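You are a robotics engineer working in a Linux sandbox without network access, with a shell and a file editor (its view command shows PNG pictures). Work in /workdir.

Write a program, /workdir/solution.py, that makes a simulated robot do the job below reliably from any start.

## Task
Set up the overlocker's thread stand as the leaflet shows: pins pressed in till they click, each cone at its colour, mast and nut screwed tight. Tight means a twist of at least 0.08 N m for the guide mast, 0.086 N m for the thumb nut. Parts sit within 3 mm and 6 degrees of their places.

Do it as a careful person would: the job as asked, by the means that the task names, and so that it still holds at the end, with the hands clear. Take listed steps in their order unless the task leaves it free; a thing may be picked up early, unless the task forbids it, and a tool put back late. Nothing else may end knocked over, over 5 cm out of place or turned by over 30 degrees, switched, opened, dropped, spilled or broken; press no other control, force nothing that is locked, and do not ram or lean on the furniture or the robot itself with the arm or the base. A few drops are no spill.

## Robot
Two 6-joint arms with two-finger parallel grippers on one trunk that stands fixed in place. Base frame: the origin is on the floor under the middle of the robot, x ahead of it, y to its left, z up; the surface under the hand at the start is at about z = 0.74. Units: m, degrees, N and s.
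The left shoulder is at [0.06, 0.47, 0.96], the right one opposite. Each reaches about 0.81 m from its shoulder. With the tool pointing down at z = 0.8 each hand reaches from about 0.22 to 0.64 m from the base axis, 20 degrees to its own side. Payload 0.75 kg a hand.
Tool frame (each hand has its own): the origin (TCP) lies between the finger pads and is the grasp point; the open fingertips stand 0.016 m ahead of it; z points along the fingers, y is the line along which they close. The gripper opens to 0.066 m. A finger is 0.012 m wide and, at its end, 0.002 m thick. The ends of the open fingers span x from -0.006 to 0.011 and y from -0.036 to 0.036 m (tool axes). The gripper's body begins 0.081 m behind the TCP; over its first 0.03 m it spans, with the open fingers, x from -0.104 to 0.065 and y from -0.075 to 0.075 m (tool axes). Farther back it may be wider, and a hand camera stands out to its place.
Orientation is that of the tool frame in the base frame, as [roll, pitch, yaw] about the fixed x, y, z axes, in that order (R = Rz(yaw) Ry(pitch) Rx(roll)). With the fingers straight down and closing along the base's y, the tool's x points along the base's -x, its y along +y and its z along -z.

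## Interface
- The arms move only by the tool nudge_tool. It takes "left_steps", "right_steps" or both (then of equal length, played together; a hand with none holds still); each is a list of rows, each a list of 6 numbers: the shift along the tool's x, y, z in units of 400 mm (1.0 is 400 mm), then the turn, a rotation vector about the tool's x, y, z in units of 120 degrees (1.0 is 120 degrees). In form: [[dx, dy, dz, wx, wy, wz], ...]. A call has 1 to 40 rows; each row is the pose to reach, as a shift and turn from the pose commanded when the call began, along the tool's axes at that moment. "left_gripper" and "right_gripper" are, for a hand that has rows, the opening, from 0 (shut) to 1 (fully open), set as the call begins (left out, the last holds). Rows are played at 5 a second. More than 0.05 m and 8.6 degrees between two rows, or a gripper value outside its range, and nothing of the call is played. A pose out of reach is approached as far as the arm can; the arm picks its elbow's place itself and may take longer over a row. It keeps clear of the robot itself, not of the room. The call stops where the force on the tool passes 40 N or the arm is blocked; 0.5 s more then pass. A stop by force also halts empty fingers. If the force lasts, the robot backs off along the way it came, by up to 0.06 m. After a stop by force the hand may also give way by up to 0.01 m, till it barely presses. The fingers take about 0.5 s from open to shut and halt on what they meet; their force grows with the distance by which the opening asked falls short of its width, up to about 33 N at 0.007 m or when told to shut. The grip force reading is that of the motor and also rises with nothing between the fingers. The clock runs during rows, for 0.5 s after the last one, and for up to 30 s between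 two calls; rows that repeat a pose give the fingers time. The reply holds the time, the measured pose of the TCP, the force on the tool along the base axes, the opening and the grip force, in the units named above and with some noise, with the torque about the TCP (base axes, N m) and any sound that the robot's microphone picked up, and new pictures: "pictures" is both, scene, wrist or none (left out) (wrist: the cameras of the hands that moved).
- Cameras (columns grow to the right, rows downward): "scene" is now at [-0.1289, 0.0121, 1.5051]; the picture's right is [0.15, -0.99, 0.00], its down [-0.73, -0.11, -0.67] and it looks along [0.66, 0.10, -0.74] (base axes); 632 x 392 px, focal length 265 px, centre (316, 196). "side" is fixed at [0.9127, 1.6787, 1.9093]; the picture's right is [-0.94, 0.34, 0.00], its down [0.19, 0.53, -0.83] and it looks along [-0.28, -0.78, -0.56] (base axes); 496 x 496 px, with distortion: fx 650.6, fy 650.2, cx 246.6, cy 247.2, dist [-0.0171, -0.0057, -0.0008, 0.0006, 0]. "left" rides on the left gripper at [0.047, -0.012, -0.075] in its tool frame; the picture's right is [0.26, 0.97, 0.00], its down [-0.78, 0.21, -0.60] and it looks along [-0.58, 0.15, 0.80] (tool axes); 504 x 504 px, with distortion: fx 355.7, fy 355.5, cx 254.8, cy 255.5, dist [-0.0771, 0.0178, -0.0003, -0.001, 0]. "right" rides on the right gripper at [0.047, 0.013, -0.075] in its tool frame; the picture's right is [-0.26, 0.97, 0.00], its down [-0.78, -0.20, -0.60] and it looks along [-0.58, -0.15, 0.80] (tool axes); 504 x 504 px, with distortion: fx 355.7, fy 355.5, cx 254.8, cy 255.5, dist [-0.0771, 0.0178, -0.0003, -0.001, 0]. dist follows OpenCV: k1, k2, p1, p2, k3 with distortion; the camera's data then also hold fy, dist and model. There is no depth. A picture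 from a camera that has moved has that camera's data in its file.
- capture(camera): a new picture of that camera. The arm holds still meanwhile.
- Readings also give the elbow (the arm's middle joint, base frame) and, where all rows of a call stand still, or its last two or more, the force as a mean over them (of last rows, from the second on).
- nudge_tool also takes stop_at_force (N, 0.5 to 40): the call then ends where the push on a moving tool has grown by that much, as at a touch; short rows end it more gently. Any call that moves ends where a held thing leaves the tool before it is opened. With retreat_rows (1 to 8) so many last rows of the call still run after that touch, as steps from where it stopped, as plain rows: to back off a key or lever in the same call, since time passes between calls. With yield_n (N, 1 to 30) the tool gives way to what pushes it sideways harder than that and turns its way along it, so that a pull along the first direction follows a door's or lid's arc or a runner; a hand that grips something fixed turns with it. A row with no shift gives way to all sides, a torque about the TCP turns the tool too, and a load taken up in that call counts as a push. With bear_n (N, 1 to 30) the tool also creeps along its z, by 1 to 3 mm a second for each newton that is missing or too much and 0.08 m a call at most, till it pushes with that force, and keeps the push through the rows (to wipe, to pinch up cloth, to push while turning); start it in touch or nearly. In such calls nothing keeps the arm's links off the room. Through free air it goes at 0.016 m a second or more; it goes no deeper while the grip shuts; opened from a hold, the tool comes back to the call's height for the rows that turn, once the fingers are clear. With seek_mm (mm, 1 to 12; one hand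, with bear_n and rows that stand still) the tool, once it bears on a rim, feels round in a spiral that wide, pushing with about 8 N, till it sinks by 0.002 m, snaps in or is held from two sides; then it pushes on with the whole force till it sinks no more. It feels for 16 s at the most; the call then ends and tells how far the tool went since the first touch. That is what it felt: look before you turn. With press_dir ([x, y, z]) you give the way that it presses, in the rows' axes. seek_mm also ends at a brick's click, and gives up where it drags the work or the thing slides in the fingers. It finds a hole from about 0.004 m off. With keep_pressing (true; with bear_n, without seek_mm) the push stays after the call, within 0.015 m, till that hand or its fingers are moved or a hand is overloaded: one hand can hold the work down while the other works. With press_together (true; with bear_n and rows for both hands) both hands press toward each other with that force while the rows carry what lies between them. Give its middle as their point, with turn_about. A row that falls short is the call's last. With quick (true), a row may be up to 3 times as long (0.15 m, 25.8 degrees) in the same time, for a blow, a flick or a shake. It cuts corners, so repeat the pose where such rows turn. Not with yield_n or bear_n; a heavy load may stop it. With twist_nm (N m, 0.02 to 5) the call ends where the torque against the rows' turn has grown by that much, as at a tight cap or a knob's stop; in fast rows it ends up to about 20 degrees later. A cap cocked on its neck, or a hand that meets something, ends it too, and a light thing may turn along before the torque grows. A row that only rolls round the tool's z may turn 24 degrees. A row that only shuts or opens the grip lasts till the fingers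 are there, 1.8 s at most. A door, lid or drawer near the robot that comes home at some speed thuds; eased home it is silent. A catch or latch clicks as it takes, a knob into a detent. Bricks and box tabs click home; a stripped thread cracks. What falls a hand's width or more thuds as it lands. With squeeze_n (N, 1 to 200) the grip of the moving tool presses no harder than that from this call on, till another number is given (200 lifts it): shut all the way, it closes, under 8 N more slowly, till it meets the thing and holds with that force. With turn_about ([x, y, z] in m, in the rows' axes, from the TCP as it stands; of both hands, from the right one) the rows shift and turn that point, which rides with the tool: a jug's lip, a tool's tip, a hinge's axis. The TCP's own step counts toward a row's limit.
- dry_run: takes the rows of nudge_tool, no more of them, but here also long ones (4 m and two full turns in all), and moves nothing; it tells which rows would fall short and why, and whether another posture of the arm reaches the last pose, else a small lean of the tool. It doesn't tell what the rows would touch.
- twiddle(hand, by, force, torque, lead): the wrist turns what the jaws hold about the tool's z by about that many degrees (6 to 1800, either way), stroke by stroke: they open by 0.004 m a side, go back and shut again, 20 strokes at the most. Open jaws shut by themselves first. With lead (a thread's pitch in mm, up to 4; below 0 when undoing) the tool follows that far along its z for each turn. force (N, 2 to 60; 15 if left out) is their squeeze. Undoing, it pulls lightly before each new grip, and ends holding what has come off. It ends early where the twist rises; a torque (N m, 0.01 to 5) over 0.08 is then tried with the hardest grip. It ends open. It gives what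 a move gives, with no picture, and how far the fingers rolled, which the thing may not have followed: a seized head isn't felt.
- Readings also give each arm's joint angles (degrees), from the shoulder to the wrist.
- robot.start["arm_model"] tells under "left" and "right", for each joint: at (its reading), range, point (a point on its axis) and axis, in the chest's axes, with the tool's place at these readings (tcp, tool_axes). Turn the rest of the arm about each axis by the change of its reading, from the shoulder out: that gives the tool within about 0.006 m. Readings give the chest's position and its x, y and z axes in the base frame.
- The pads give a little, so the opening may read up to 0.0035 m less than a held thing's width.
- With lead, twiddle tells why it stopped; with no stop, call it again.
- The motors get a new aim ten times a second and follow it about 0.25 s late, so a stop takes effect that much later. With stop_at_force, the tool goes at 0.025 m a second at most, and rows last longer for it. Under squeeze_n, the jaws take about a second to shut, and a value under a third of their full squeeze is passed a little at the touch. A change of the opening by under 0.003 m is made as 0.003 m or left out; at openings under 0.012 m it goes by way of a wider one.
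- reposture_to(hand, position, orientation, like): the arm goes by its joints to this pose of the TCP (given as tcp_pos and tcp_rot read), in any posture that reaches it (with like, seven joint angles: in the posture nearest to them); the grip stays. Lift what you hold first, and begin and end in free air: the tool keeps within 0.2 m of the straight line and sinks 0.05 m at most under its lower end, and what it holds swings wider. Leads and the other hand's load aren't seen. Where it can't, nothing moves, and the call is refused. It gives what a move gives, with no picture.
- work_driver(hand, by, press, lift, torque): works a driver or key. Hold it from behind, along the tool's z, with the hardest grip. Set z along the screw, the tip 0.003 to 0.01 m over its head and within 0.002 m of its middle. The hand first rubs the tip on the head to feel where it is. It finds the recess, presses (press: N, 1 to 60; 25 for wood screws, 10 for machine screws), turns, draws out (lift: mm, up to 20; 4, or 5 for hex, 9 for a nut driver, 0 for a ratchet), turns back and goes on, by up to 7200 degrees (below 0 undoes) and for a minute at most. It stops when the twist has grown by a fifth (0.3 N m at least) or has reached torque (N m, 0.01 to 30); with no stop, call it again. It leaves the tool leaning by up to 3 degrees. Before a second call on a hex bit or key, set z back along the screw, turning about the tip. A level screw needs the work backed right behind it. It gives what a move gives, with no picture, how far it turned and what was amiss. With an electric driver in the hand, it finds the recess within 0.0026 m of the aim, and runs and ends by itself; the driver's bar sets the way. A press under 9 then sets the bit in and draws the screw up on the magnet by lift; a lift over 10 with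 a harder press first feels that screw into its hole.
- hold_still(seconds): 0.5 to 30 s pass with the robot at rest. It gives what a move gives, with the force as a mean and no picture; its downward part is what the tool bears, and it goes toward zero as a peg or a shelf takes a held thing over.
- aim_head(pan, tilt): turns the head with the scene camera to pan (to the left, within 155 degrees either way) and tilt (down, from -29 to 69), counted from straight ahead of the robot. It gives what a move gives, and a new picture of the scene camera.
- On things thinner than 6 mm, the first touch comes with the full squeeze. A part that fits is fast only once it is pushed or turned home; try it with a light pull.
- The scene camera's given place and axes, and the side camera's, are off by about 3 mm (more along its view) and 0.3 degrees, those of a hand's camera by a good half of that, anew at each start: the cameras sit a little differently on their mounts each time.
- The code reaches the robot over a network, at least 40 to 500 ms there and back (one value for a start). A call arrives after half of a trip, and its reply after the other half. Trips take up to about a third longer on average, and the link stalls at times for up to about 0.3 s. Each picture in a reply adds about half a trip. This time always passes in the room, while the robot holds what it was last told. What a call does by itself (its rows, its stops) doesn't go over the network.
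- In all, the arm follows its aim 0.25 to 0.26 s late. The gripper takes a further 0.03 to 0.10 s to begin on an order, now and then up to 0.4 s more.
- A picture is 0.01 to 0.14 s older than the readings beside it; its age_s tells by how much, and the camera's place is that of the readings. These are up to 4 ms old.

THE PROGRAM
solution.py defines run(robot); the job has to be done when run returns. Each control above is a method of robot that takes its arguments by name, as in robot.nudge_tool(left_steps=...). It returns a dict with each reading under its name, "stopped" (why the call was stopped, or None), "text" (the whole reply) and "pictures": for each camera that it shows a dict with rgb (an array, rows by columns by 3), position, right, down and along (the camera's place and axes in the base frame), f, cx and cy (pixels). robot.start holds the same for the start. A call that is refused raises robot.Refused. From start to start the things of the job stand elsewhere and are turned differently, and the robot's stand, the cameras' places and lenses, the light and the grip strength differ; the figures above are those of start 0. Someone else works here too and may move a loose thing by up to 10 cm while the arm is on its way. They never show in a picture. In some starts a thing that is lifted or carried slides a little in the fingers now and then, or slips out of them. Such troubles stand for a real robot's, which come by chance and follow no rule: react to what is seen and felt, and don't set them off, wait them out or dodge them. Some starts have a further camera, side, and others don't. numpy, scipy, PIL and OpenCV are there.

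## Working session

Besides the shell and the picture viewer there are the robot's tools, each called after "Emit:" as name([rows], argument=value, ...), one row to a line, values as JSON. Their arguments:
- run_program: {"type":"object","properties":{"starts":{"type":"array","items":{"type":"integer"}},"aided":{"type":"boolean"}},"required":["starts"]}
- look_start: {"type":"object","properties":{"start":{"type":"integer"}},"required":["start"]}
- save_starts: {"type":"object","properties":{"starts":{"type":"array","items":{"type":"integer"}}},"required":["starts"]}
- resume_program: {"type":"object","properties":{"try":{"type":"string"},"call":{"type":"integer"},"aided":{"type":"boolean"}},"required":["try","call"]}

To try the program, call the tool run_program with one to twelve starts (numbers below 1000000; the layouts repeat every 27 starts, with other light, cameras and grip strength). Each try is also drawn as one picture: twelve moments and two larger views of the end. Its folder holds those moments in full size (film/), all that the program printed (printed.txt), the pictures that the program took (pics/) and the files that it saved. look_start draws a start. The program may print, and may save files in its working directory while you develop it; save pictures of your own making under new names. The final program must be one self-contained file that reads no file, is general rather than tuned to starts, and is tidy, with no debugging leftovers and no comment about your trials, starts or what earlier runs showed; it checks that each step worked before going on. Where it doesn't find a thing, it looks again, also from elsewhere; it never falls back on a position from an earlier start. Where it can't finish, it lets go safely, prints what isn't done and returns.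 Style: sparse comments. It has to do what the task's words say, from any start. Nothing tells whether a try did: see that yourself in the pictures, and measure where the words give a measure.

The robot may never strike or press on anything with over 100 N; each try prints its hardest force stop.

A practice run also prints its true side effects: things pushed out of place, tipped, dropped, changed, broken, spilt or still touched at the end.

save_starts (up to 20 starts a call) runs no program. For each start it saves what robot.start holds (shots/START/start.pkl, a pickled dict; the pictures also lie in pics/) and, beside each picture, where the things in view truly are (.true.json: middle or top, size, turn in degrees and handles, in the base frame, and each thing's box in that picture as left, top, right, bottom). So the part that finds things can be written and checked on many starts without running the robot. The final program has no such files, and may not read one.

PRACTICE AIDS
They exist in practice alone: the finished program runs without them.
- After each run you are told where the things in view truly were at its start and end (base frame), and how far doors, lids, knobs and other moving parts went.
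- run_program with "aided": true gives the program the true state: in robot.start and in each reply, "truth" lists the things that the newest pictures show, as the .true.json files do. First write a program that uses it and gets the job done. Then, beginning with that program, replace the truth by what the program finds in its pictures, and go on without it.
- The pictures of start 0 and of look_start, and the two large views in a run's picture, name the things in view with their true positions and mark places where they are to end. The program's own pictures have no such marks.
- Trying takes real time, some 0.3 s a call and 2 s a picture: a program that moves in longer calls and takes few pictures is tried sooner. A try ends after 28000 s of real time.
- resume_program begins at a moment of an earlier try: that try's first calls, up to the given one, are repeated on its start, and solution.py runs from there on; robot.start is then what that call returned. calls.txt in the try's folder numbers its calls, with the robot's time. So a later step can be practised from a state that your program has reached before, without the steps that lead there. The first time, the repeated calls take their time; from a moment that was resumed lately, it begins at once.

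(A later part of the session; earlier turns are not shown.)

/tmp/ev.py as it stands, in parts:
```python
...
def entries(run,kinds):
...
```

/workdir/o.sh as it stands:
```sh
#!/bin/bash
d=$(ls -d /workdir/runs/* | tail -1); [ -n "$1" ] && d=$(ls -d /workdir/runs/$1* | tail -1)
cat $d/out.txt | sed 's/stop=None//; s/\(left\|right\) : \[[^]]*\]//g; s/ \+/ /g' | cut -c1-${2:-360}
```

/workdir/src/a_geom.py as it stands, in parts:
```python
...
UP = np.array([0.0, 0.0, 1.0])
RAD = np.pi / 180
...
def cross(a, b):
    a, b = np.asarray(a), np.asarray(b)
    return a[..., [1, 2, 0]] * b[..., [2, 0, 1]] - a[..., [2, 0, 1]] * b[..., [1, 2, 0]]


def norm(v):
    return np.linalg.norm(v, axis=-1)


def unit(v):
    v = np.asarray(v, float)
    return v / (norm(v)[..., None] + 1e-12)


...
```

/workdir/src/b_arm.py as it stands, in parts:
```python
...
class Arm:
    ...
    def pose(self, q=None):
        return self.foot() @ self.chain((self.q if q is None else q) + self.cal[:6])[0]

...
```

```bash
cd /workdir && cat oo.sh; grep -v -e creep -e kept -e stroke -e "^     T:" -e haul runs/042_start4/out.txt | awk '/STEP put pin 1/,/STEP put holder 1/' | cut -c1-170 | head -170
```

```text
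#!/bin/bash
# oo.sh run [width] [extra grep-out] : out.txt without creep lines
/workdir/o.sh $1 600 | sed 's/stops so far: [0-9]*\(, the hardest at [0-9]* N\)\?\( | \)\?//; s/; the commanded pose is now the measured one//; s/ (the readings are from after the stop)//' | grep -v "creep\|kept\|HEARD [0-9]* *\$${3:+\|$3}" | sed 's/np.float64//g; s/array//g' | cut -c1-${2:-200}
STEP put pin 1 of 4 in its place
fetch pin 0 [1.1] 409.3
pick pin left tilt 15 (55, np.float64(0.76), array([0.47, 0.33, 0.11]), 'T:-2.2,-0.0,z-0.1,tilt0/0.3')
  gripped 0.0064 33.3 [-0.41  0.09 -0.28]
    anchor left 103 0.99 [0.44 0.12 0.44]
    anchor right 100 0.99 [0.12 0.09 0.08]
  held 69 0.96 [-0.09 -0.05 -0.38] [0.22 0.04 0.  ] T:-0.6,-0.7,z-0.4,tilt1/1.3
    anchor left 96 0.97 [ 0.45 -0.16  0.58]
    anchor right 100 1.0 [0.27 0.26 0.14]
  held 68 0.94 [-0.17  0.31  0.09] [-0.13 -0.02  0.  ] T:-1.3,-0.5,z-0.6,tilt0/0.5
  try 0 [ 0.16 -0.22 -3.63] [-0.3 -1.6  6. ]
  press 3.0 [-0.53  0.73 -3.36] [0.31 0.06] [-2.4  2.   4.2]
  press 5.5 [-0.89  1.15 -5.34] [ 0.68 -0.45] [-3.2  3.3  7.5]
  press 8.0 [-0.95  1.04 -8.05] [ 1.31 -1.26] [-3.2  2.8  9.7]
    HEARD 226 heard: snap
  press 10.5 [ -1.6    1.78 -10.23] [ 1.97 -1.99] [-3.8  4.8 10.4]
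    anchor left 105 0.97 [0.14 0.12 0.1 ]
    anchor right 97 0.98 [0.22 0.3  0.55]
  sits pin 69 0.7 [ 0.03 -0.09  0.03] [-0.86 -1.24  0.  ] T:-0.7,-0.5,z-0.0,tilt2/1.5
  left pin T:-1.7,0.0,z0.0,tilt2/0.0
CHECKPOINT pin1 231 479.7
STEP put pin 2 of 4 in its place
fetch pin 1 [1.0] 479.7
pick pin left tilt 25 (61, np.float64(0.84), array([ 0.05,  0.83, -0.05]), 'T:-1.5,-0.2,z-0.2,tilt0/0.1')
  gripped 0.0067 33.3 [ 0.09  0.69 -0.94]
    anchor left 53 1.0 [ 0.35 -0.24  0.35]
    anchor right 100 1.0 [-0.12  0.35  0.21]
  held 65 0.82 [-0.92 -0.13 -0.02] [-1.33  0.28 -0.01] T:-0.8,-1.9,z-0.8,tilt1/1.7
    anchor left 52 0.91 [ 0.57 -0.43  0.41]
    anchor right 104 0.99 [-0.1   0.26  0.31]
  held 51 0.64 [-0.37  0.37  0.18] [1.04 0.47 0.01] T:-0.5,-0.8,z-0.8,tilt2/1.3
  try 0 [ 1.69 -4.4   0.62] [-0.8  1.6 13.2]
    anchor left 51 1.0 [0.42 0.22 0.14]
    anchor right 101 0.98 [0.14 0.48 0.4 ]
  held 50 0.62 [ 0.23  1.75 -0.07] [-0.94 -0.76 -0.01] T:0.5,-2.7,z0.4,tilt3/1.4
    anchor left 58 0.97 [ 0.28 -0.2   0.5 ]
    anchor right 106 0.99 [0.13 0.45 0.49]
  held 56 0.7 [ 0.17  0.29 -0.81] [0.45 0.03 0.  ] T:-0.2,-1.9,z0.1,tilt3/0.6
  try 1 [-0.1  -3.8  -1.33] [-2.9  3.  11.2]
    anchor left 51 0.93 [ 0.37 -0.08  0.18]
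    anchor right 102 0.98 [0.15 0.38 0.55]
  held 53 0.65 [-0.2   4.97  0.89] [ 2.96 -0.03 -0.05] T:0.2,-3.2,z-0.2,tilt7/3.0
    anchor left 59 0.91 [ 0.44 -0.4   0.42]
    anchor right 106 0.99 [0.19 0.16 0.32]
  held 66 0.82 [ 0.75 -3.01  2.  ] [ 0.75  0.01 -0.  ] T:-1.1,1.6,z-2.3,tilt4/0.8
  try 2 [ 1.26 -4.25  1.38] [ 5.2 -7.  17.1]
    anchor left 51 0.94 [ 0.2  -0.1   0.11]
    anchor right 102 0.98 [0.09 0.63 0.54]
  held 62 0.77 [-0.43  6.16 -1.88] [3.2  0.18 0.02] T:-0.5,-1.7,z0.1,tilt5/2.7
    anchor left 59 0.97 [ 0.33 -0.33  0.4 ]
    anchor right 105 0.97 [0.16 0.53 0.61]
  held 73 0.9 [ 0.05  0.07 -0.24] [-0.36 -0.22  0.  ] T:-0.9,-1.1,z-0.3,tilt2/0.6
  try 3 [ 0.7  -1.62 -0.84] [-3.4  2.8 10.5]
    anchor left 57 0.97 [ 0.44 -0.17 -0.05]
    anchor right 102 0.96 [0.41 0.56 0.37]
  held 59 0.72 [-0.17  2.27  0.39] [ 0.55 -0.17 -0.  ] T:-0.0,-3.3,z0.2,tilt3/0.7
    anchor left 55 0.92 [ 0.1  -0.27  0.32]
    anchor right 104 0.95 [0.36 0.52 0.44]
  held 68 0.84 [ 0.88 -2.61  1.91] [ 1.29  0.24 -0.  ] T:-0.8,1.5,z-1.6,tilt4/1.1
  try 4 [ 2.14 -2.99  1.42] [ 5.6 -6.4 15.5]
    anchor left 59 0.97 [ 0.39 -0.24  0.25]
    anchor right 103 0.95 [0.19 0.55 0.35]
  held 65 0.81 [-0.15  4.08  0.13] [ 2.85 -0.09  0.  ] T:-0.7,0.6,z-1.6,tilt4/2.5
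    anchor left 52 0.88 [ 0.53 -0.48  0.36]
    anchor right 104 0.96 [0.23 0.52 0.47]
  held 63 0.79 [-0.12 -0.35 -0.48] [0.24 0.09 0.  ] T:-1.1,0.9,z-1.2,tilt2/0.3
  try 5 [ 1.18 -2.49  1.09] [ 1.8 -1.2 14.7]
    anchor left 67 0.93 [ 0.54 -0.43  0.29]
    anchor right 104 0.95 [0.2  0.54 0.53]
  held 63 0.81 [-0.23  4.26  0.42] [ 2.51  0.08 -0.02] T:-0.8,-0.3,z-1.1,tilt2/1.2
    anchor left 62 0.93 [ 0.62 -0.4   0.56]
    anchor right 104 0.95 [0.2  0.57 0.49]
  held 60 0.76 [ 0.03 -0.84 -0.19] [-0.44 -0.1   0.  ] T:-1.0,0.6,z-2.1,tilt1/0.7
  try 6 [ 0.62 -3.58  0.95] [-0.8 -0.8 14.2]
    anchor left 81 0.94 [ 0.38 -0.36  0.28]
    anchor right 105 0.97 [-0.04  0.5   0.48]
  held 60 0.8 [ 0.16  2.82 -0.03] [ 1.15 -0.05 -0.  ] T:-0.8,-0.4,z-0.7,tilt3/0.8
    anchor left 63 0.93 [ 0.5  -0.61  0.62]
    anchor right 107 0.97 [-0.04  0.5   0.52]
  held 62 0.82 [-0.02  0.32 -0.12] [ 1.31  0.06 -0.  ] T:-0.7,0.8,z-1.0,tilt4/1.4
  try 7 [ 1.03 -4.08  0.3 ] [-4.5  2.5 12.4]
TROUBLE put pin 2 of 4 in its place : the pin won't go into its place @ mount/thread 366
  base found 684 0.97 [-0.31  0.44  0.04]
stock [('pin', [336.0, 118.0]), ('pin', [518.0, 369.0]), ('holder', [236.0, 176.0]), ('holder', [588.0, 191.0]), ('holder', [487.0, 604.0]), ('holder', [598.0, 598.0]), (
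STEP put pin 2 of 4 in its place
    anchor left 72 0.97 [ 0.54 -0.11  0.21]
    anchor right 146 0.95 [ 0.57 -0.03  0.69]
  held 58 0.97 [-3.67 -6.19 -2.32] [-4.98  2.12  0.03] T:-0.4,-0.0,z1.0,tilt4/3.9
    anchor left 73 0.95 [ 0.49 -0.07  0.21]
    anchor right 146 0.97 [ 0.25 -0.26  0.66]
  held 55 0.92 [ 0.01 -0.27 -0.04] [-0.07  0.01 -0.  ] T:-1.0,-0.5,z1.2,tilt0/0.3
  try 0 [-0.32  0.53 -4.18] [-1.8  4.2  3.8]
  press 3.0 [-1.12 -0.33 -1.84] [ 0.91 -0.25] [-7.4 12.7  4.5]
  press 5.5 [-0.64 -0.4  -2.95] [ 1.69 -0.02] [-2.3  2.   6.2]
  press 8.0 [-0.66  0.07 -6.26] [2.14 0.26] [-5.6  9.2  8.5]
  press 10.5 [-0.04  0.22 -7.15] [2.61 0.21] [-3.6  3.9 12. ]
    HEARD 405 heard: snap
  press 13.0 [ -0.1    0.9  -11.64] [2.63 0.06] [-4.1  8.  11.8]
    anchor left 83 0.97 [0.63 0.25 0.17]
    anchor right 133 0.98 [ 0.42 -0.22  0.5 ]
  sits pin 71 0.89 [ 0.06 -0.22  0.82] [-1.07 -0.05  0.  ] T:-0.5,0.1,z-0.8,tilt1/1.1
  left pin T:-0.4,0.7,z0.0,tilt1/0.0
CHECKPOINT pin2 410 743.6
STEP put pin 3 of 4 in its place
fetch pin 2 [0.6] 743.6
pick pin left tilt 25 (29, np.float64(0.41), array([-0.41, -7.5 ,  0.26]), 'T:-2.3,5.4,z-0.1,tilt0/6.5')
TROUBLE put pin 3 of 4 in its place : the pin is not where it was @ mount/fetch/pick 416
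  base found 842 0.99 [ 0.48 -0.33 -0.07]
stock [('pin', [523.0, 411.0]), ('pin', [518.0, 370.0]), ('holder', [590.0, 191.0]), ('holder', [487.0, 604.0]), ('holder', [238.0, 174.0]), ('holder', [600.0, 601.0]), (
STEP put pin 3 of 4 in its place
fetch pin 2 [0.7] 820.0
pick pin left tilt 25 (62, np.float64(0.85), array([ 0.31,  0.84, -0.25]), 'T:-1.9,0.1,z-0.0,tilt0/0.2')
  gripped 0.0067 33.3 [ 1.63 -0.69  0.51]
    anchor left 73 0.95 [ 0.36 -0.32 -0.04]
    anchor right 151 0.96 [-0.08 -0.06  0.25]
  held 70 0.88 [ 0.45 -0.12 -0.1 ] [-0.3  -0.41 -0.01] T:-0.4,-0.6,z-0.4,tilt1/1.5
    anchor left 79 0.98 [ 0.39 -0.41  0.34]
    anchor right 153 0.94 [ 0.17 -0.13  0.42]
  held 76 0.95 [ 0.08  0.01 -0.81] [-0.05 -0.09 -0.  ] T:-0.5,0.1,z0.3,tilt1/1.0
  try 0 [ 0.04  0.07 -4.08] [ 0.3 -0.4  5.8]
  press 3.0 [-0.92  1.32 -4.3 ] [ 0.47 -0.36] [-5.4  7.4  5.6]
  press 5.5 [-0.71  1.   -5.8 ] [ 1.11 -1.28] [-6.   7.6 10.6]
    HEARD 475 heard: snap
  press 8.0 [ -0.67   1.21 -10.32] [ 1.61 -1.99] [-4.1  5.2  9.7]
    anchor left 82 0.95 [ 0.5  -0.38 -0.02]
    anchor right 154 0.96 [0.09 0.04 0.63]
  sits pin 70 0.73 [0.04 0.08 0.75] [-0.93 -0.78 -0.  ] T:-0.6,-0.4,z-0.7,tilt1/1.2
  left pin T:-1.2,0.4,z0.0,tilt1/0.0
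CHECKPOINT pin3 480 896.2
STEP put pin 4 of 4 in its place
fetch pin 3 [0.6] 896.2
pick pin left tilt 25 (62, np.float64(0.85), array([0.58, 0.11, 0.42]), 'T:-1.6,0.7,z-0.2,tilt0/0.1')
  gripped 0.0067 32.7 [2.31 0.5  0.71]
    anchor left 38 1.0 [ 0.25 -0.07  0.25]
    anchor right 162 0.93 [-0.15 -0.43  0.67]
  held 65 0.8 [ 0.76 -0.89 -0.75] [-0.41 -0.26 -0.01] T:0.0,-0.7,z0.4,tilt1/1.3
    anchor left 54 1.0 [ 0.39 -0.38  0.39]
    anchor right 165 0.95 [-0.04 -0.37  0.76]
  held 64 0.78 [ 0.03  0.24 -0.31] [-0.84 -1.09 -0.01] T:0.3,-0.2,z0.3,tilt1/1.8
  try 0 [-0.08  0.14 -3.53] [-0.9  3.   3.9]
  press 3.0 [-1.52  1.4  -4.92] [ 1.4  -0.34] [-5.9  8.9  5.2]
  press 5.5 [-1.36  0.69 -6.63] [ 2.46 -1.31] [-8.6  9.2  9.7]
    HEARD 513 heard: snap
  press 8.0 [ -0.89   0.56 -11.4 ] [ 3.42 -1.79] [-6.8  7.5 11.2]
    anchor left 56 0.97 [ 0.57 -0.15  0.28]
    anchor right 161 0.93 [-0.02 -0.13  0.73]
  sits pin 69 0.73 [ 0.23 -0.16 -0.1 ] [0.39 0.21 0.  ] T:-0.3,0.5,z0.1,tilt0/0.4
  left pin T:0.1,0.1,z-0.0,tilt0/0.0
CHECKPOINT pin4 518 968.7
STEP put holder 1 of 4 in its place
```

```bash
cd /workdir && cat /tmp/ev.py; cat /tmp/an2.py; cat tools/kv.py; cat tools/off.py
```

```text
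import sys,re; sys.path.insert(0,'/workdir/tools')
from off import *
def entries(run,kinds):
    for d in sorted(glob.glob(f'/workdir/runs/{run}*')):
        L=open(d+'/out.txt').read().split('\n')
        for i,l in enumerate(L):
            m=re.match(r'  held \d+ \S+ \[(.*?)\] \[(.*?)\] T:(\S+),(\S+),z(\S+),tilt(\d+)',l)
            if m:
                k=int(L[i+1].split()[1]); tag,part,views,fit=load(d+'/k%03d.pkl'%k)
                if part.kind in kinds and len(views)==2:
                    mid=np.array([0,-.027,.006]) if part.kind=='guide' else UP*PROFILES[part.kind][-1][0]/2
                    yield d,k,part,views,fit,mid,fit.pose(mid)+np.array([float(m[j]) for j in (3,4,5)])/1e3,int(m[6])
import glob,re,sys,numpy as np,collections
np.set_printoptions(precision=1,suppress=True)
for f in sorted(glob.glob('/workdir/runs/%s*/out.txt'%sys.argv[1])):
    R=collections.defaultdict(list); kind=None; S=[]; T=collections.defaultdict(list); tries=collections.Counter()
    for l in open(f):
        m=re.match(r'STEP (\w+) (\w+)',l)
        if m: kind=m[2]
        if l.startswith('sight'): S.append(l.split()[1])
        m=re.match(r'    anchor (\w+) (\d+) (\S+) \[(.*)\]',l)
        if m and kind in('mast','pin','holder') and int(m[2])>30: R[m[1]].append([float(x) for x in m[4].split()])
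        m=re.match(r'  held .*T:(\S+),(\S+),z(\S+),',l)
        if m: T[kind].append([float(m[i]) for i in (1,2,3)])
        if l.startswith('  try'): tries[kind]+=1
    if S: print(f.split('/')[3][4:],S[-1].count('l'),S[-1].count('r'),*[f'{k[0]}{np.mean(v,0)}±{np.std(v,0).max():.1f}' for k,v in sorted(R.items())],'|',*[f'{k[0]}{tries[k]}:{np.median(np.hypot(*np.array(v).T[:2])):.1f}' for k,v in T.items() if tries[k]])
"""kv.py run k [k..] : kept views with the fitted model, cropped"""
import sys; sys.path.insert(0,'/workdir/tools')
from off import *
ims=[]; S=int(os.environ.get('S',150)); Z_=int(os.environ.get('Z',3))
for k in sys.argv[2:]:
    tag,part,views,fit=load(glob.glob(f'/workdir/runs/{sys.argv[1]}*/k{int(k):03d}.pkl')[0])
    pose=fit.pose if fit else part.pose
    for v in views:
        c=v.project(pose([0,0,float(os.environ.get('H',0.02))])).round().astype(int); c=np.clip(c,S//2,504-S//2)
        raw=cv2.resize(v.rgb[:,:,::-1],None,fx=Z_,fy=Z_,interpolation=cv2.INTER_CUBIC); im=overlay(v,part.model,pose,Z_,raw.copy())
        for i in ((raw,im) if os.environ.get('RAW') else (im,)):
            ims.append(i[(c[1]-S//2)*Z_:(c[1]+S//2)*Z_,(c[0]-S//2)*Z_:(c[0]+S//2)*Z_][::-1,::-1])
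mont(ims,int(os.environ.get('N',4)),'/workdir/v/a.png',1)
"""offline: from off import * gives the program's names"""
import glob,os,sys,pickle
sys.path.insert(0,'/workdir/tools')
os.makedirs('/tmp/off',exist_ok=True); _c=os.getcwd(); os.chdir('/tmp/off')
for _f in sorted(glob.glob('/workdir/src/[a-z]_*.py'))+['/workdir/src/dev.py']:
    exec(compile(open(_f).read(),_f,'exec'))
os.chdir(_c); _out=sys.stdout
from mont import mont
from tab import truth
def use(*fs):
    for f in fs: exec(compile(open(f).read(),f,'exec'),globals())
    return globals()
class Replay:
    class Refused(Exception): pass
    def __init__(s,run): s.L=pickle.load(open(f'/workdir/runs/{run}/log.pkl','rb')); s.start=s.L[0]['reply']; s.n=0
    def __getattr__(s,name):
        def g(**kw):
            s.n+=1; assert s.L[s.n]['call']==name,(s.n,name,s.L[s.n]['call']); return s.L[s.n]['reply']
        return g
def grid(v,o,ex,ey,nx,ny,res,major=0.01):
    """rectified view on a plane with a grid; centre at o"""
    gx,gy=np.meshgrid(np.arange(-nx,nx)*res,-np.arange(-ny,ny)*res)
    u=v.project(np.array(o)+gx[...,None]*ex+gy[...,None]*ey).astype(np.float32)
    im=cv2.remap(v.rgb[:,:,::-1],u[...,0],u[...,1],cv2.INTER_CUBIC)
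    m=int(round(major/res))
    im[ny%m::m,::4]=(255,160,0); im[::4,nx%m::m]=(255,160,0); im[ny,::2]=(0,255,0); im[::2,nx]=(0,255,0)
    return im
def overlay(v,model,pose,scale=2,im=None,col=(255,0,255)):
    if im is None: im=cv2.resize(v.rgb[:,:,::-1],None,fx=scale,fy=scale,interpolation=cv2.INTER_CUBIC)
    for kind,e in [model(pose.inv()(v.pose.p))]:
        for u in v.project(pose(e[:,:3])): cv2.circle(im,tuple(np.round((u+.5)*scale-.5).astype(int).tolist()),1,col,-1)
    return im
def gam(im,g=.55): return (255*(im/255.)**g).astype(np.uint8)
def elev(v,p,nx,ny,res,major=.01):
    d=unit(np.r_[(np.array(p)-v.pose.p)[:2],0]); return grid(v,p,cross(d,UP),UP,nx,ny,res,major)
```

```bash
cd /workdir && grep -n -A1 -e "  held" runs/042_start4/out.txt | grep -A1 "T:-0.5,-0.8,z-0.8\|T:0.2,-3.2\|T:-1.1,1.6\|T:-0.2,-1.9" | cut -c1-120; awk '/STEP put pin 2/,/try 1/' runs/042_start4/out.txt | head -60 | cut -c1-140
```

```text
193:  held 51 0.64 [-0.37  0.37  0.18] [1.04 0.47 0.01] T:-0.5,-0.8,z-0.8,tilt2/1.3
194-    kept 15
--
211:  held 56 0.7 [ 0.17  0.29 -0.81] [0.45 0.03 0.  ] T:-0.2,-1.9,z0.1,tilt3/0.6
212-    kept 17
--
225:  held 53 0.65 [-0.2   4.97  0.89] [ 2.96 -0.03 -0.05] T:0.2,-3.2,z-0.2,tilt7/3.0
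226-    kept 18
--
229:  held 66 0.82 [ 0.75 -3.01  2.  ] [ 0.75  0.01 -0.  ] T:-1.1,1.6,z-2.3,tilt4/0.8
230-    kept 19
STEP put pin 2 of 4 in its place
fetch pin 1 [1.0] 479.7
pick pin left tilt 25 (61, np.float64(0.84), array([ 0.05,  0.83, -0.05]), 'T:-1.5,-0.2,z-0.2,tilt0/0.1')
    kept 13
      creep [ 1.84  2.21 -9.24] -9.3
      creep [ 0.51  1.99 -8.48] -7.3
      creep [-0.43  1.8  -8.39] -6.1
      creep [ 0.52  1.   -5.91] -5.6
      creep [ 0.55  0.71 -3.75] -3.7
      creep [ 0.29 -0.05 -1.6 ] -1.7
      creep [-0.03 -0.33  0.73] 0.2
  gripped 0.0067 33.3 [ 0.09  0.69 -0.94]
    anchor left 53 1.0 [ 0.35 -0.24  0.35]
    anchor right 100 1.0 [-0.12  0.35  0.21]
  held 65 0.82 [-0.92 -0.13 -0.02] [-1.33  0.28 -0.01] T:-0.8,-1.9,z-0.8,tilt1/1.7
    kept 14
    anchor left 52 0.91 [ 0.57 -0.43  0.41]
    anchor right 104 0.99 [-0.1   0.26  0.31]
  held 51 0.64 [-0.37  0.37  0.18] [1.04 0.47 0.01] T:-0.5,-0.8,z-0.8,tilt2/1.3
    kept 15
      creep [-0.8  -0.49 -8.83] -8.8
      creep [-0.37 -1.32 -6.24] -6.8
      creep [-0.84 -0.7  -4.58] -4.2
      creep [-0.24 -0.03 -2.61] -2.6
      creep [-0.88  0.91 -0.71] -0.6
      creep [-0.98  1.29 -0.65] 1.4
      creep [-1.37  2.85 -0.54] 3.4
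      creep [-1.36  3.35 -0.53] 5.4
      creep [-1.69  4.4  -0.62] 7.4
  try 0 [ 1.69 -4.4   0.62] [-0.8  1.6 13.2]
    anchor left 51 1.0 [0.42 0.22 0.14]
    anchor right 101 0.98 [0.14 0.48 0.4 ]
  held 50 0.62 [ 0.23  1.75 -0.07] [-0.94 -0.76 -0.01] T:0.5,-2.7,z0.4,tilt3/1.4
    kept 16
    anchor left 58 0.97 [ 0.28 -0.2   0.5 ]
    anchor right 106 0.99 [0.13 0.45 0.49]
  held 56 0.7 [ 0.17  0.29 -0.81] [0.45 0.03 0.  ] T:-0.2,-1.9,z0.1,tilt3/0.6
    kept 17
      creep [ 0.42 -0.03 -8.86] -8.9
      creep [ 1.1  -0.53 -7.14] -6.9
      creep [ 1.87 -0.97 -4.23] -5.1
      creep [ 2.05 -1.39 -1.58] -2.2
      creep [ 2.05 -1.55  0.59] -0.2
      creep [ 1.49 -0.25  0.73] 1.8
      creep [1.24 0.56 0.62] 3.8
      creep [0.49 2.09 1.09] 5.8
      creep [0.1  3.8  1.33] 7.8
  try 1 [-0.1  -3.8  -1.33] [-2.9  3.  11.2]
STEP put pin 2 of 4 in its place
    anchor left 72 0.97 [ 0.54 -0.11  0.21]
    anchor right 146 0.95 [ 0.57 -0.03  0.69]
  held 58 0.97 [-3.67 -6.19 -2.32] [-4.98  2.12  0.03] T:-0.4,-0.0,z1.0,tilt4/3.9
    kept 30
    anchor left 73 0.95 [ 0.49 -0.07  0.21]
    anchor right 146 0.97 [ 0.25 -0.26  0.66]
  held 55 0.92 [ 0.01 -0.27 -0.04] [-0.07  0.01 -0.  ] T:-1.0,-0.5,z1.2,tilt0/0.3
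    kept 31
      creep [ -3.77  -2.33 -11.84] -11.8
      creep [-2.41 -0.46 -9.78] -9.8
      creep [-1.26  0.25 -8.7 ] -7.8
```

```bash
cd /workdir && RAW=1 S=200 Z=2 H=0.035 N=4 python tools/kv.py 042_start4 15 18 31
```

```text
(no output)
```

View /workdir/v/a.png

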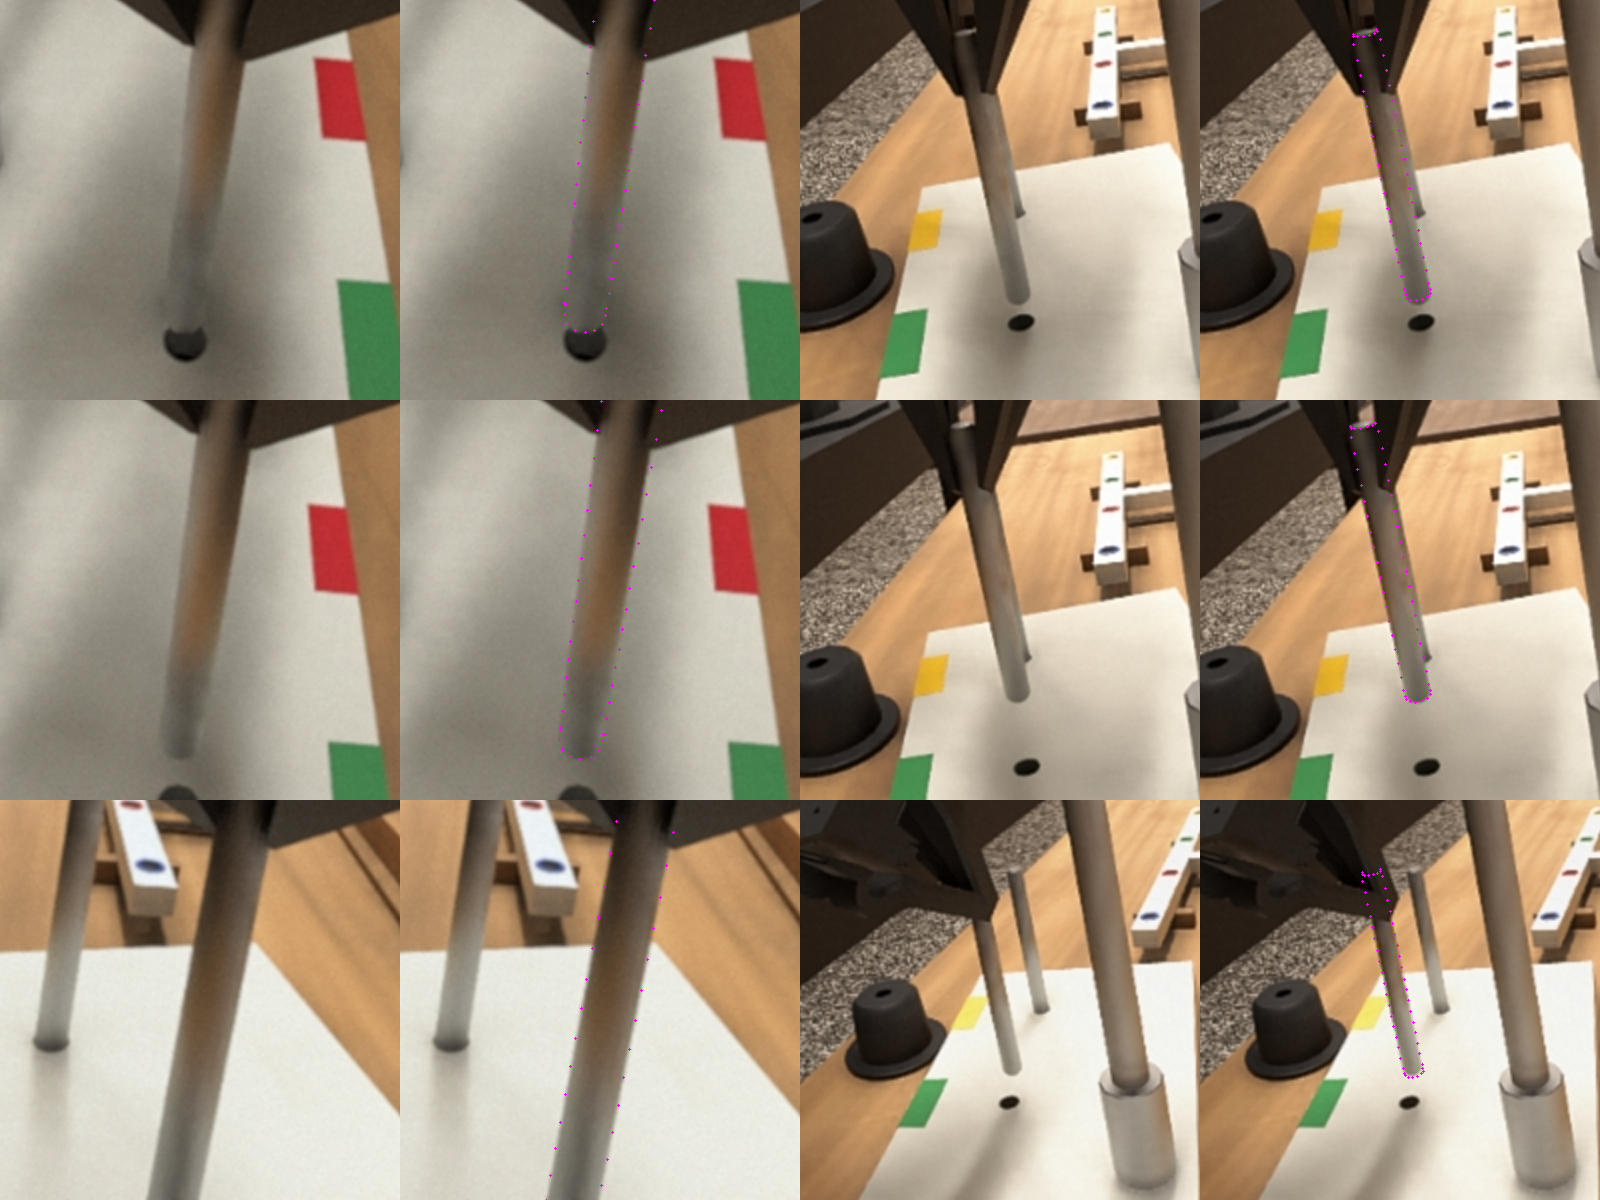

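```bash
cd /workdir && cat > /tmp/a3.py <<'E'
import sys; sys.path.insert(0,'/tmp')
from ev import *
rows=[]
for d,k,part,views,fit,mid,true,tilt in entries('042',('pin','mast')):
    p=fit.pose.p; a,b=[unit((p-v.pose.p)*[1,1,0]) for v in views]
    ang=np.degrees(np.arccos(a@b)); e=(true-fit.pose(mid))*1e3
    rows.append((d[-7:],part.kind,ang,e@a,e@cross(UP,a),e[2],tilt-fit.pose.lean/RAD,norm(p-views[1].pose.p),np.degrees(np.arcsin(unit(views[1].pose.p-p)[2]))))
import collections
G=collections.defaultdict(list)
for r in rows: G[(r[0],r[1],int(round(r[2]/6)*6))].append(r[3:])
for g in sorted(G,key=lambda g:g[2]):
    v=np.array(G[g]); print(g,len(v),'mean',v[:,:3].mean(0).round(1),'sd',v[:,:3].std(0).round(1),'tilt',v[:,3].mean().round(1),'dist',v[:,4].mean().round(2),'pitch',v[:,5].mean().round())
E
python /tmp/a3.py
```

```text
('_start4', 'pin', 48) 2 mean [-0.4  0.6  1.1] sd [0.3 0.2 0.1] tilt -0.1 dist 0.31 pitch 33.0
('start12', 'pin', 60) 2 mean [-0.4 -0.8 -0. ] sd [0.2 0.6 0.3] tilt 0.3 dist 0.32 pitch 33.0
('_start7', 'pin', 72) 2 mean [ 0.7 -0.3  0.4] sd [0.1 0.2 0. ] tilt 0.1 dist 0.24 pitch 31.0
('_start1', 'mast', 78) 2 mean [ 0.2  0.7 -0.1] sd [0.1 0.4 1. ] tilt -0.1 dist 0.23 pitch 35.0
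('start10', 'pin', 78) 6 mean [-0.8  0.3  0.5] sd [1.1 0.2 0.4] tilt -0.2 dist 0.24 pitch 31.0
('_start6', 'pin', 84) 2 mean [-0.1 -0.5 -0. ] sd [0.1 0.  0.2] tilt -0.2 dist 0.32 pitch 32.0
('_start1', 'pin', 96) 2 mean [-0.2  0.  -0. ] sd [0.1 0.1 0. ] tilt 0.6 dist 0.23 pitch 34.0
('_start6', 'pin', 96) 2 mean [ 0.2 -0.1  0.2] sd [0.1 0.5 0.2] tilt 0.2 dist 0.25 pitch 33.0
('start10', 'pin', 102) 4 mean [-0.9  0.2  0.1] sd [0.3 0.4 0.2] tilt -0.3 dist 0.24 pitch 32.0
('start14', 'pin', 108) 4 mean [ 0.1  0.6 -0.4] sd [0.4 0.4 0.7] tilt -0.0 dist 0.24 pitch 33.0
('_start4', 'pin', 108) 1 mean [-0.2 -0.9 -0.4] sd [0. 0. 0.] tilt -0.3 dist 0.24 pitch 30.0
('_start1', 'pin', 114) 3 mean [ 0.3  0.4 -0.2] sd [0.2 0.2 0.2] tilt -0.3 dist 0.23 pitch 34.0
('start10', 'mast', 114) 4 mean [-0.4 -0.2 -0.5] sd [0.4 0.1 0.6] tilt 0.1 dist 0.19 pitch 31.0
('start14', 'pin', 114) 15 mean [0.1 0.2 0.2] sd [0.3 0.5 0.3] tilt 0.1 dist 0.24 pitch 32.0
('_start4', 'pin', 114) 1 mean [-0.8 -1.1 -0.6] sd [0. 0. 0.] tilt -0.5 dist 0.24 pitch 33.0
('_start6', 'mast', 114) 2 mean [ 0.1 -0.4 -0. ] sd [0.3 0.3 0.1] tilt -0.4 dist 0.18 pitch 32.0
('_start1', 'pin', 120) 5 mean [-0.  -0.  -0.1] sd [0.5 0.3 0.9] tilt 0.1 dist 0.21 pitch 35.0
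('start12', 'pin', 120) 2 mean [ 0.8 -0.4 -0. ] sd [0.4 0.1 0.1] tilt 0.0 dist 0.24 pitch 32.0
('start14', 'pin', 120) 1 mean [-0.2 -0.2  0.4] sd [0. 0. 0.] tilt 0.4 dist 0.23 pitch 31.0
('_start6', 'pin', 120) 2 mean [ 0.4 -0.   0.1] sd [0.2 0.2 0.3] tilt 0.3 dist 0.24 pitch 32.0
('_start4', 'mast', 126) 2 mean [-0.7 -0.7  0.3] sd [0.2 0.1 0.1] tilt -0.4 dist 0.19 pitch 31.0
('_start7', 'pin', 126) 4 mean [ 0.7  0.1 -0.4] sd [0.2 0.2 0.3] tilt 0.2 dist 0.23 pitch 31.0
('start10', 'pin', 132) 1 mean [ 0.4 -0.   0.1] sd [0. 0. 0.] tilt 0.4 dist 0.23 pitch 31.0
('start14', 'pin', 132) 4 mean [ 0.6  1.  -0.5] sd [0.2 0.1 0.8] tilt -0.4 dist 0.24 pitch 33.0
('_start5', 'pin', 132) 1 mean [ 0.4 -0.4  0.6] sd [0. 0. 0.] tilt -0.3 dist 0.24 pitch 31.0
('_start6', 'pin', 132) 3 mean [-0.2 -0.4  0.4] sd [0.1 0.3 0.3] tilt -0.5 dist 0.24 pitch 33.0
('_start7', 'mast', 132) 1 mean [ 0.1 -0.3  0. ] sd [0. 0. 0.] tilt 0.2 dist 0.19 pitch 30.0
('start10', 'pin', 138) 9 mean [0.4 0.3 0.1] sd [0.2 0.3 0.3] tilt -0.0 dist 0.24 pitch 32.0
('_start4', 'pin', 138) 2 mean [-0.3 -0.4 -0. ] sd [0.2 0.3 0.3] tilt -0.2 dist 0.24 pitch 32.0
('_start5', 'mast', 138) 1 mean [-1.3  1.1 -0.4] sd [0. 0. 0.] tilt 0.6 dist 0.17 pitch 29.0
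('_start5', 'pin', 138) 1 mean [ 0.1 -0.2 -0.3] sd [0. 0. 0.] tilt -0.1 dist 0.24 pitch 33.0
('_start6', 'pin', 138) 3 mean [-0.  -0.3  1.3] sd [0.1 0.  1.9] tilt -0.6 dist 0.24 pitch 33.0
('_start7', 'mast', 138) 1 mean [-0.2  0.3  0.5] sd [0. 0. 0.] tilt -0.2 dist 0.19 pitch 32.0
('_start7', 'pin', 138) 1 mean [-0.5  0.9  0.1] sd [0. 0. 0.] tilt -0.2 dist 0.23 pitch 31.0
('start12', 'pin', 144) 2 mean [ 0.7  0.3 -0.2] sd [0.2 0.3 0.6] tilt 0.2 dist 0.24 pitch 32.0
('start16', 'mast', 144) 14 mean [1.5 0.2 0.1] sd [1.2 1.  1.5] tilt -0.1 dist 0.18 pitch 31.0
('_start5', 'mast', 144) 7 mean [-1.2  0.6  0.1] sd [0.3 0.2 0.4] tilt -0.2 dist 0.18 pitch 32.0
('_start5', 'pin', 144) 4 mean [-0.7 -0.6 -0.8] sd [0.2 0.2 0.2] tilt -0.3 dist 0.24 pitch 32.0
('_start7', 'pin', 144) 3 mean [ 0.2 -0.  -0.6] sd [0.2 0.2 0.7] tilt 0.3 dist 0.23 pitch 32.0
('start12', 'mast', 156) 2 mean [-0.1  0.3  0.4] sd [0.1 0.1 0.1] tilt -0.5 dist 0.18 pitch 32.0
('start14', 'mast', 162) 2 mean [-0.1 -0.4 -0.4] sd [0.3 0.3 0.4] tilt 0.7 dist 0.19 pitch 32.0
('_start4', 'pin', 162) 2 mean [ 0.4 -0.3  0.3] sd [0.  0.3 0. ] tilt -0.5 dist 0.23 pitch 32.0
('_start7', 'pin', 162) 4 mean [-0.3  0.8  0.2] sd [0.6 0.2 3.5] tilt -1.5 dist 0.31 pitch 33.0
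('start10', 'pin', 168) 1 mean [-0.7 -0.8  0.7] sd [0. 0. 0.] tilt 0.1 dist 0.25 pitch 34.0
('_start4', 'pin', 168) 7 mean [ 0.5 -0.6 -1. ] sd [2.1 0.3 1. ] tilt 2.5 dist 0.24 pitch 32.0
('_start5', 'pin', 168) 1 mean [ 0.3  1.  -0.1] sd [0. 0. 0.] tilt 0.3 dist 0.23 pitch 31.0
('_start7', 'pin', 168) 12 mean [ 0.2  0.7 -0.4] sd [0.7 0.3 0.9] tilt 1.6 dist 0.26 pitch 32.0
('start10', 'pin', 174) 1 mean [-0.4 -0.8  0.2] sd [0. 0. 0.] tilt -0.6 dist 0.24 pitch 32.0
('start12', 'pin', 174) 2 mean [-0.3  0.4 -0.9] sd [0.4 0.5 0.7] tilt -0.3 dist 0.24 pitch 32.0
('start14', 'pin', 174) 1 mean [-1.3  0.4 -2.3] sd [0. 0. 0.] tilt 4.1 dist 0.31 pitch 32.0
('_start4', 'pin', 174) 9 mean [ 0.7 -0.7 -0.7] sd [1.1 0.3 0.6] tilt 1.3 dist 0.24 pitch 31.0
('_start5', 'pin', 174) 1 mean [-0.8  0.6 -0.1] sd [0. 0. 0.] tilt -1.1 dist 0.24 pitch 34.0
('_start7', 'pin', 174) 7 mean [ 0.4  0.7 -1.2] sd [0.4 0.3 0.5] tilt 2.6 dist 0.23 pitch 31.0
('start14', 'pin', 180) 14 mean [-2.2 -0.1 -1.6] sd [0.9 0.3 2.1] tilt 1.5 dist 0.31 pitch 33.0
('_start5', 'pin', 180) 2 mean [-1.6  1.4 -1.5] sd [0.5 0.3 0.1] tilt -0.5 dist 0.24 pitch 31.0
```

```bash
cd /workdir && grep -v -e kept -e "^     T:" -e haul runs/042_start16/out.txt | awk '/STEP put mast 1/,0' | grep -v creep | cut -c1-150 | head -80; grep -h "  try" runs/042_*/out.txt | awk '{gsub(/[\[\]]/," "); print ($5<-2.7?"in ":"out"), $5, $8}' | sort | awk '{printf "%s %s %s | ", $1,$2,$3}'
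```

```text
STEP put mast 1 of 1 in its place
fetch mast 0 [0.8] 192.3
pick mast left tilt 35 (124, np.float64(0.65), array([0.74, 1.82, 0.16]), 'T:1.7,-3.7,z-0.7,tilt0/0.3')
  gripped 0.0122 26.5 [-0.25 -0.4   0.02]
    anchor left 50 0.94 [ 1.86 -0.61  0.63]
    anchor right 116 0.93 [0.02 0.25 0.91]
  held 81 0.56 [ 1.07 -5.02  2.01] [-0.72 -0.25 -0.  ] T:1.1,0.5,z-2.1,tilt1/0.7
    anchor left 66 0.99 [ 1.91 -0.84  1.02]
    anchor right 113 0.95 [0.35 0.32 1.  ]
  held 109 0.73 [-0.01  2.34 -0.65] [ 0.47 -0.15  0.  ] T:0.6,0.1,z-1.7,tilt0/0.4
  try 0 [ 3.24 -6.03  1.06] [ 6.2 -6.6 12.1]
    anchor left 38 0.83 [ 1.39  0.34 -0.58]
    anchor right 112 0.91 [0.48 0.42 1.51]
  held 59 0.44 [-4.74  8.    0.17] [ 2.56  1.15 -0.02] T:3.1,-2.3,z1.1,tilt4/2.8
    anchor left 51 0.96 [ 2.32 -0.58  0.59]
    anchor right 106 0.88 [0.36 0.47 1.35]
  held 98 0.69 [-1.39  2.12 -0.09] [2.04 1.27 0.02] T:0.7,0.6,z-0.9,tilt2/2.4
  try 1 [ 1.47 -2.66  0.37] [ 2.4 -0.2  7. ]
    anchor left 34 0.94 [1.76 0.35 0.45]
    anchor right 100 0.92 [0.6  0.61 1.32]
  held 99 0.71 [-0.09  1.33  1.45] [0.75 0.26 0.02] T:1.3,0.6,z-1.2,tilt1/1.3
    anchor left 25 0.62 [ 0.9  -0.66  1.18]
    anchor right 100 0.92 [0.71 0.67 1.25]
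  held 91 0.63 [-0.47  2.78 -3.89] [-0.03  0.06  0.  ] T:0.7,-1.2,z1.1,tilt0/0.2
  try 2 [-0.25 -2.02 -1.73] [-2.6  2.   8.7]
    anchor left 26 0.96 [1.7  0.26 0.45]
    anchor right 102 0.87 [0.38 0.59 1.39]
  held 93 0.68 [-2.13  2.61  4.21] [ 2.45  1.07 -0.02] T:1.3,1.1,z-1.5,tilt2/2.2
    anchor left 21 0.62 [ 0.5  -0.84  1.24]
    anchor right 102 0.9 [0.4  0.62 1.35]
  held 90 0.63 [-0.74  2.95 -4.47] [-0.38  0.19  0.01] T:0.7,-2.2,z0.9,tilt1/0.3
  try 3 [ 1.79 -3.38 -2.29] [0.7 1.5 7.7]
    anchor left 12 0.63 [ 0.03 -0.19  0.22]
    anchor right 108 0.93 [0.39 0.56 1.15]
  held 100 0.75 [0.38 0.93 3.71] [0.77 0.04 0.01] T:0.4,-1.7,z-0.5,tilt0/0.1
    anchor left 19 0.63 [ 0.18 -0.98  1.24]
    anchor right 101 0.91 [0.57 0.53 1.3 ]
  held 90 0.63 [-0.71  2.56 -3.88] [0.48 0.13 0.  ] T:0.7,-2.5,z1.1,tilt0/0.3
  try 4 [ 0.29 -2.28 -2.47] [-1.2  0.4  7.9]
    anchor left 11 0.58 [ 0.18 -0.07  0.15]
    anchor right 105 0.92 [0.53 0.57 1.35]
  held 90 0.68 [ 0.2  -0.17  3.68] [0.56 0.17 0.01] T:1.0,-2.0,z-0.6,tilt0/0.6
    anchor left 17 0.63 [ 0.18 -0.97  1.24]
    anchor right 99 0.88 [0.52 0.56 1.33]
  held 82 0.59 [-0.95  2.56 -3.49] [0.42 0.15 0.  ] T:0.1,-3.2,z1.6,tilt0/0.5
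  try 5 [ 3.77 -3.15 -2.3 ] [0.7 0.8 8.2]
    anchor left 8 0.62 [0.34 0.13 0.  ]
    anchor right 108 0.92 [0.48 0.7  1.49]
  held 91 0.67 [-0.4   0.37  3.6 ] [0.86 0.47 0.01] T:1.0,-2.1,z0.2,tilt1/0.9
    anchor left 14 0.61 [ 0.17 -0.95  1.24]
    anchor right 102 0.9 [0.53 0.68 1.42]
  held 87 0.61 [-1.08  1.74 -6.67] [0.26 0.12 0.01] T:0.8,-2.8,z3.5,tilt0/0.4
  try 6 [ 1.14  1.05 -3.86] [ 1.8 -0.2  3.7]
    anchor left 15 0.62 [ 0.28 -0.61  0.89]
    anchor right 91 0.91 [0.45 0.86 1.3 ]
  sits mast 26 0.13 [-0.66  0.04 -2.18] [ 1.88 -1.4   0.01] T:94.1,-81.5,z-89.7,tilt85/2.3
  NOT SITTING
  left mast T:90.7,-85.1,z-92.0,tilt85/0.0
CHECKPOINT mast1 180 411.9
STEP screw the mast tight
  stroke 150 [ 0.23 -2.69 20.92] 0.0 -0.06 -150 [-1.18 -0.44 -2.04] 0
TROUBLE screw the mast tight : the mast is not on its thread @ tighten/screw 198
  base found 962 0.98 [-0.16  0.06  0.07]
stock [('pin', [536.0, 403.0]), ('pin', [544.0, 364.0]), ('pin', [552.0, 325.0]), ('pin', [560.0, 286.0]), ('holder', [592.0, 104.0]), ('holder', [273
STEP put mast 1 of 1 in its place
TROUBLE put mast 1 of 1 in its place : a mast is not to be seen @ mount/fetch 222
  base found 958 0.98 [-0.26 -0.02 -0.07]
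stock [('pin', [536.0, 404.0]), ('pin', [544.0, 364.0]), ('pin', [553.0, 325.0]), ('pin', [560.0, 286.0]), ('holder', [592.0, 104.0]), ('holder', [273
STEP put mast 1 of 1 in its place
TROUBLE put mast 1 of 1 in its place : a mast is not to be seen @ mount/fetch 247
  base found 966 0.98 [0.02 0.12 0.01]
stock [('pin', [536.0, 404.0]), ('pin', [544.0, 364.0]), ('pin', [552.0, 325.0]), ('pin', [560.0, 286.0]), ('holder', [592.0, 104.0]), ('holder', [273
STEP put mast 1 of 1 in its place
TROUBLE put mast 1 of 1 in its place : a mast is not to be seen @ mount/fetch 272
GIVEUP
JUDGE h17,227,-18/0 h-2,-108,-18/0 h45,181,-18/0 h286,-134,-18/0 m100,74,-92/85 c242,173,-22/0 c187,-110,-22/0 c412,-26,-22/0 c208,22,-22/0 p-143,229,
in -3.06 2. | in -3.09 5.1 | in -3.28 3.4 | in -3.3 4.3 | in -3.32 3.9 | in -3.34 3.6 | in -3.34 4.9 | in -3.34 6. | in -3.35 4.1 | in -3.36 2.2 | in -3.4 1.1 | in -3.45 3.5 | in -3.46 3.9 | in -3.46 4.1 | in -3.47 -0.4 | in -3.48 0.4 | in -3.5 3.4 | in -3.53 3.9 | in -3.54 2.8 | in -3.54 5. | in -3.55 3.9 | in -3.57 4. | in -3.61 3.8 | in -3.61 5.8 | in -3.63 3.1 | in -3.63 4.3 | in -3.63 6. | in -3.64 3.9 | in -3.66 3. | in -3.7 3.4 | in -3.7 8.1 | in -3.71 3.9 | in -3.71 5. | in -3.72 3.9 | in -3.74 4.1 | in -3.76 2.8 | in -3.76 3.7 | in -3.76 3.9 | in -3.76 6. | in -3.79 3.8 | in -3.84 4.2 | in -3.86 3.7 | in -3.86 3.9 | in -3.87 4.4 | in -3.87 5. | in -3.91 3.1 | in -3.91 5.7 | in -3.92 3.2 | in -3.92 4.3 | in -3.95 4. | in -3.95 4.2 | in -3.96 3.6 | in -3.96 5.7 | in -3.96 6.6 | in -3.97 4.8 | in -3.97 4.9 | in -3.99 2.5 | in -4. 3.3 | in -4.01 4. | in -4.02 3.8 | in -4.08 3.3 | in -4.08 4.4 | in -4.08 5.8 | in -4.1 5.4 | in -4.11 1.8 | in -4.13 1.4 | in -4.13 3.8 | in -4.15 3. | in -4.16 4.7 | in -4.17 3.6 | in -4.18 3.8 | in -4.19 4.1 | in -4.19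 4.1 | in -4.2 4.3 | in -4.2 6.5 | in -4.21 4.1 | in -4.22 3.1 | in -4.23 5.1 | in -4.26 5.3 | in -4.29 4. | in -4.34 3.5 | in -4.34 3.9 | in -4.35 3.2 | in -4.38 3.3 | in -4.38 3.4 | in -4.38 4.3 | in -4.4 3.1 | in -4.4 3.5 | in -4.4 4.3 | in -4.41 4.4 | in -4.41 4.6 | in -4.42 3.7 | in -4.43 3.4 | in -4.44 2.6 | in -4.44 3.8 | in -4.5 4.4 | in -4.52 1.6 | in -4.6 3.9 | in -4.62 4. | in -4.64 3. | in -4.64 3.5 | in -4.64 4.7 | in -4.65 3.5 | in -4.65 4.7 | in -4.68 1.8 | in -4.73 0.9 | in -4.87 3.5 | in -5.01 1.5 | in -5.01 3.9 | in -5.17 3.9 | in -5.18 2.7 | in -5.23 2.7 | in -5.26 2.8 | in -5.26 3.1 | in -5.4 4.8 | in -5.42 2.4 | in -5.77 5.9 | in -6.31 6.5 | in -6.47 3.9 | in -6.81 3.7 | in -7.26 3.5 | out -0.09 7.9 | out -0.1 9.3 | out -0.2 13. | out -0.23 6.1 | out -0.26 8.6 | out -0.28 10.7 | out -0.3 2.9 | out -0.34 7. | out -0.58 10.3 | out -0.59 4.1 | out -0.67 8.5 | out -0.77 5.8 | out -0.84 10.5 | out -0.97 1.2 | out -1.05 7.1 | out -1.07 13. | out -1.09 9.4 | out -1.1 5.8 | out -1.18 11.7 | out -1.21 2.1 | out -1.31 0.9 | out -1.33 11.2 | out -1.4 3.4 | out -1.73 8.7 | out -1.78 4.8 | out -1.81 3.5 | out -1.84 -0.3 | out -1.84 12.3 | out -1.88 12.1 | out -2.02 6.9 | out -2.29 7.7 | out -2.3 8.2 | out -2.47 7.9 | out -2.48 3.8 | out -2.5 6.1 | out -2.63 2.6 | out 0. 9.4 | out 0.26 7.2 | out 0.3 12.4 | out 0.37 7. | out 0.38 11.9 | out 0.43 13.2 | out 0.5 13.6 | out 0.54 9.5 | out 0.59 2.3 | out 0.6 10.3 | out 0.62 13.2 | out 0.78 1.3 | out 0.8 10.1 | out 0.94 5.8 | out 0.95 14.2 | out 1.06 12.1 | out 1.07 12.2 | out 1.09 14.7 | out 1.1 10.8 | out 1.38 17.1 | out 1.42 15.5 | out 1.86 12.4 | out 2.63 15.4 | out 2.99 15. | 
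```

```bash
cd /workdir && grep -A1 "  held" runs/042_start16/out.txt | grep kept | tr '\n' ' '; RAW=1 S=500 Z=1 H=0.06 N=4 python tools/kv.py 042_start16 2 3 15
```

```text
    kept 2     kept 3     kept 4     kept 5     kept 6     kept 7     kept 8     kept 9     kept 10     kept 11     kept 12     kept 13     kept 14     kept 15 
```

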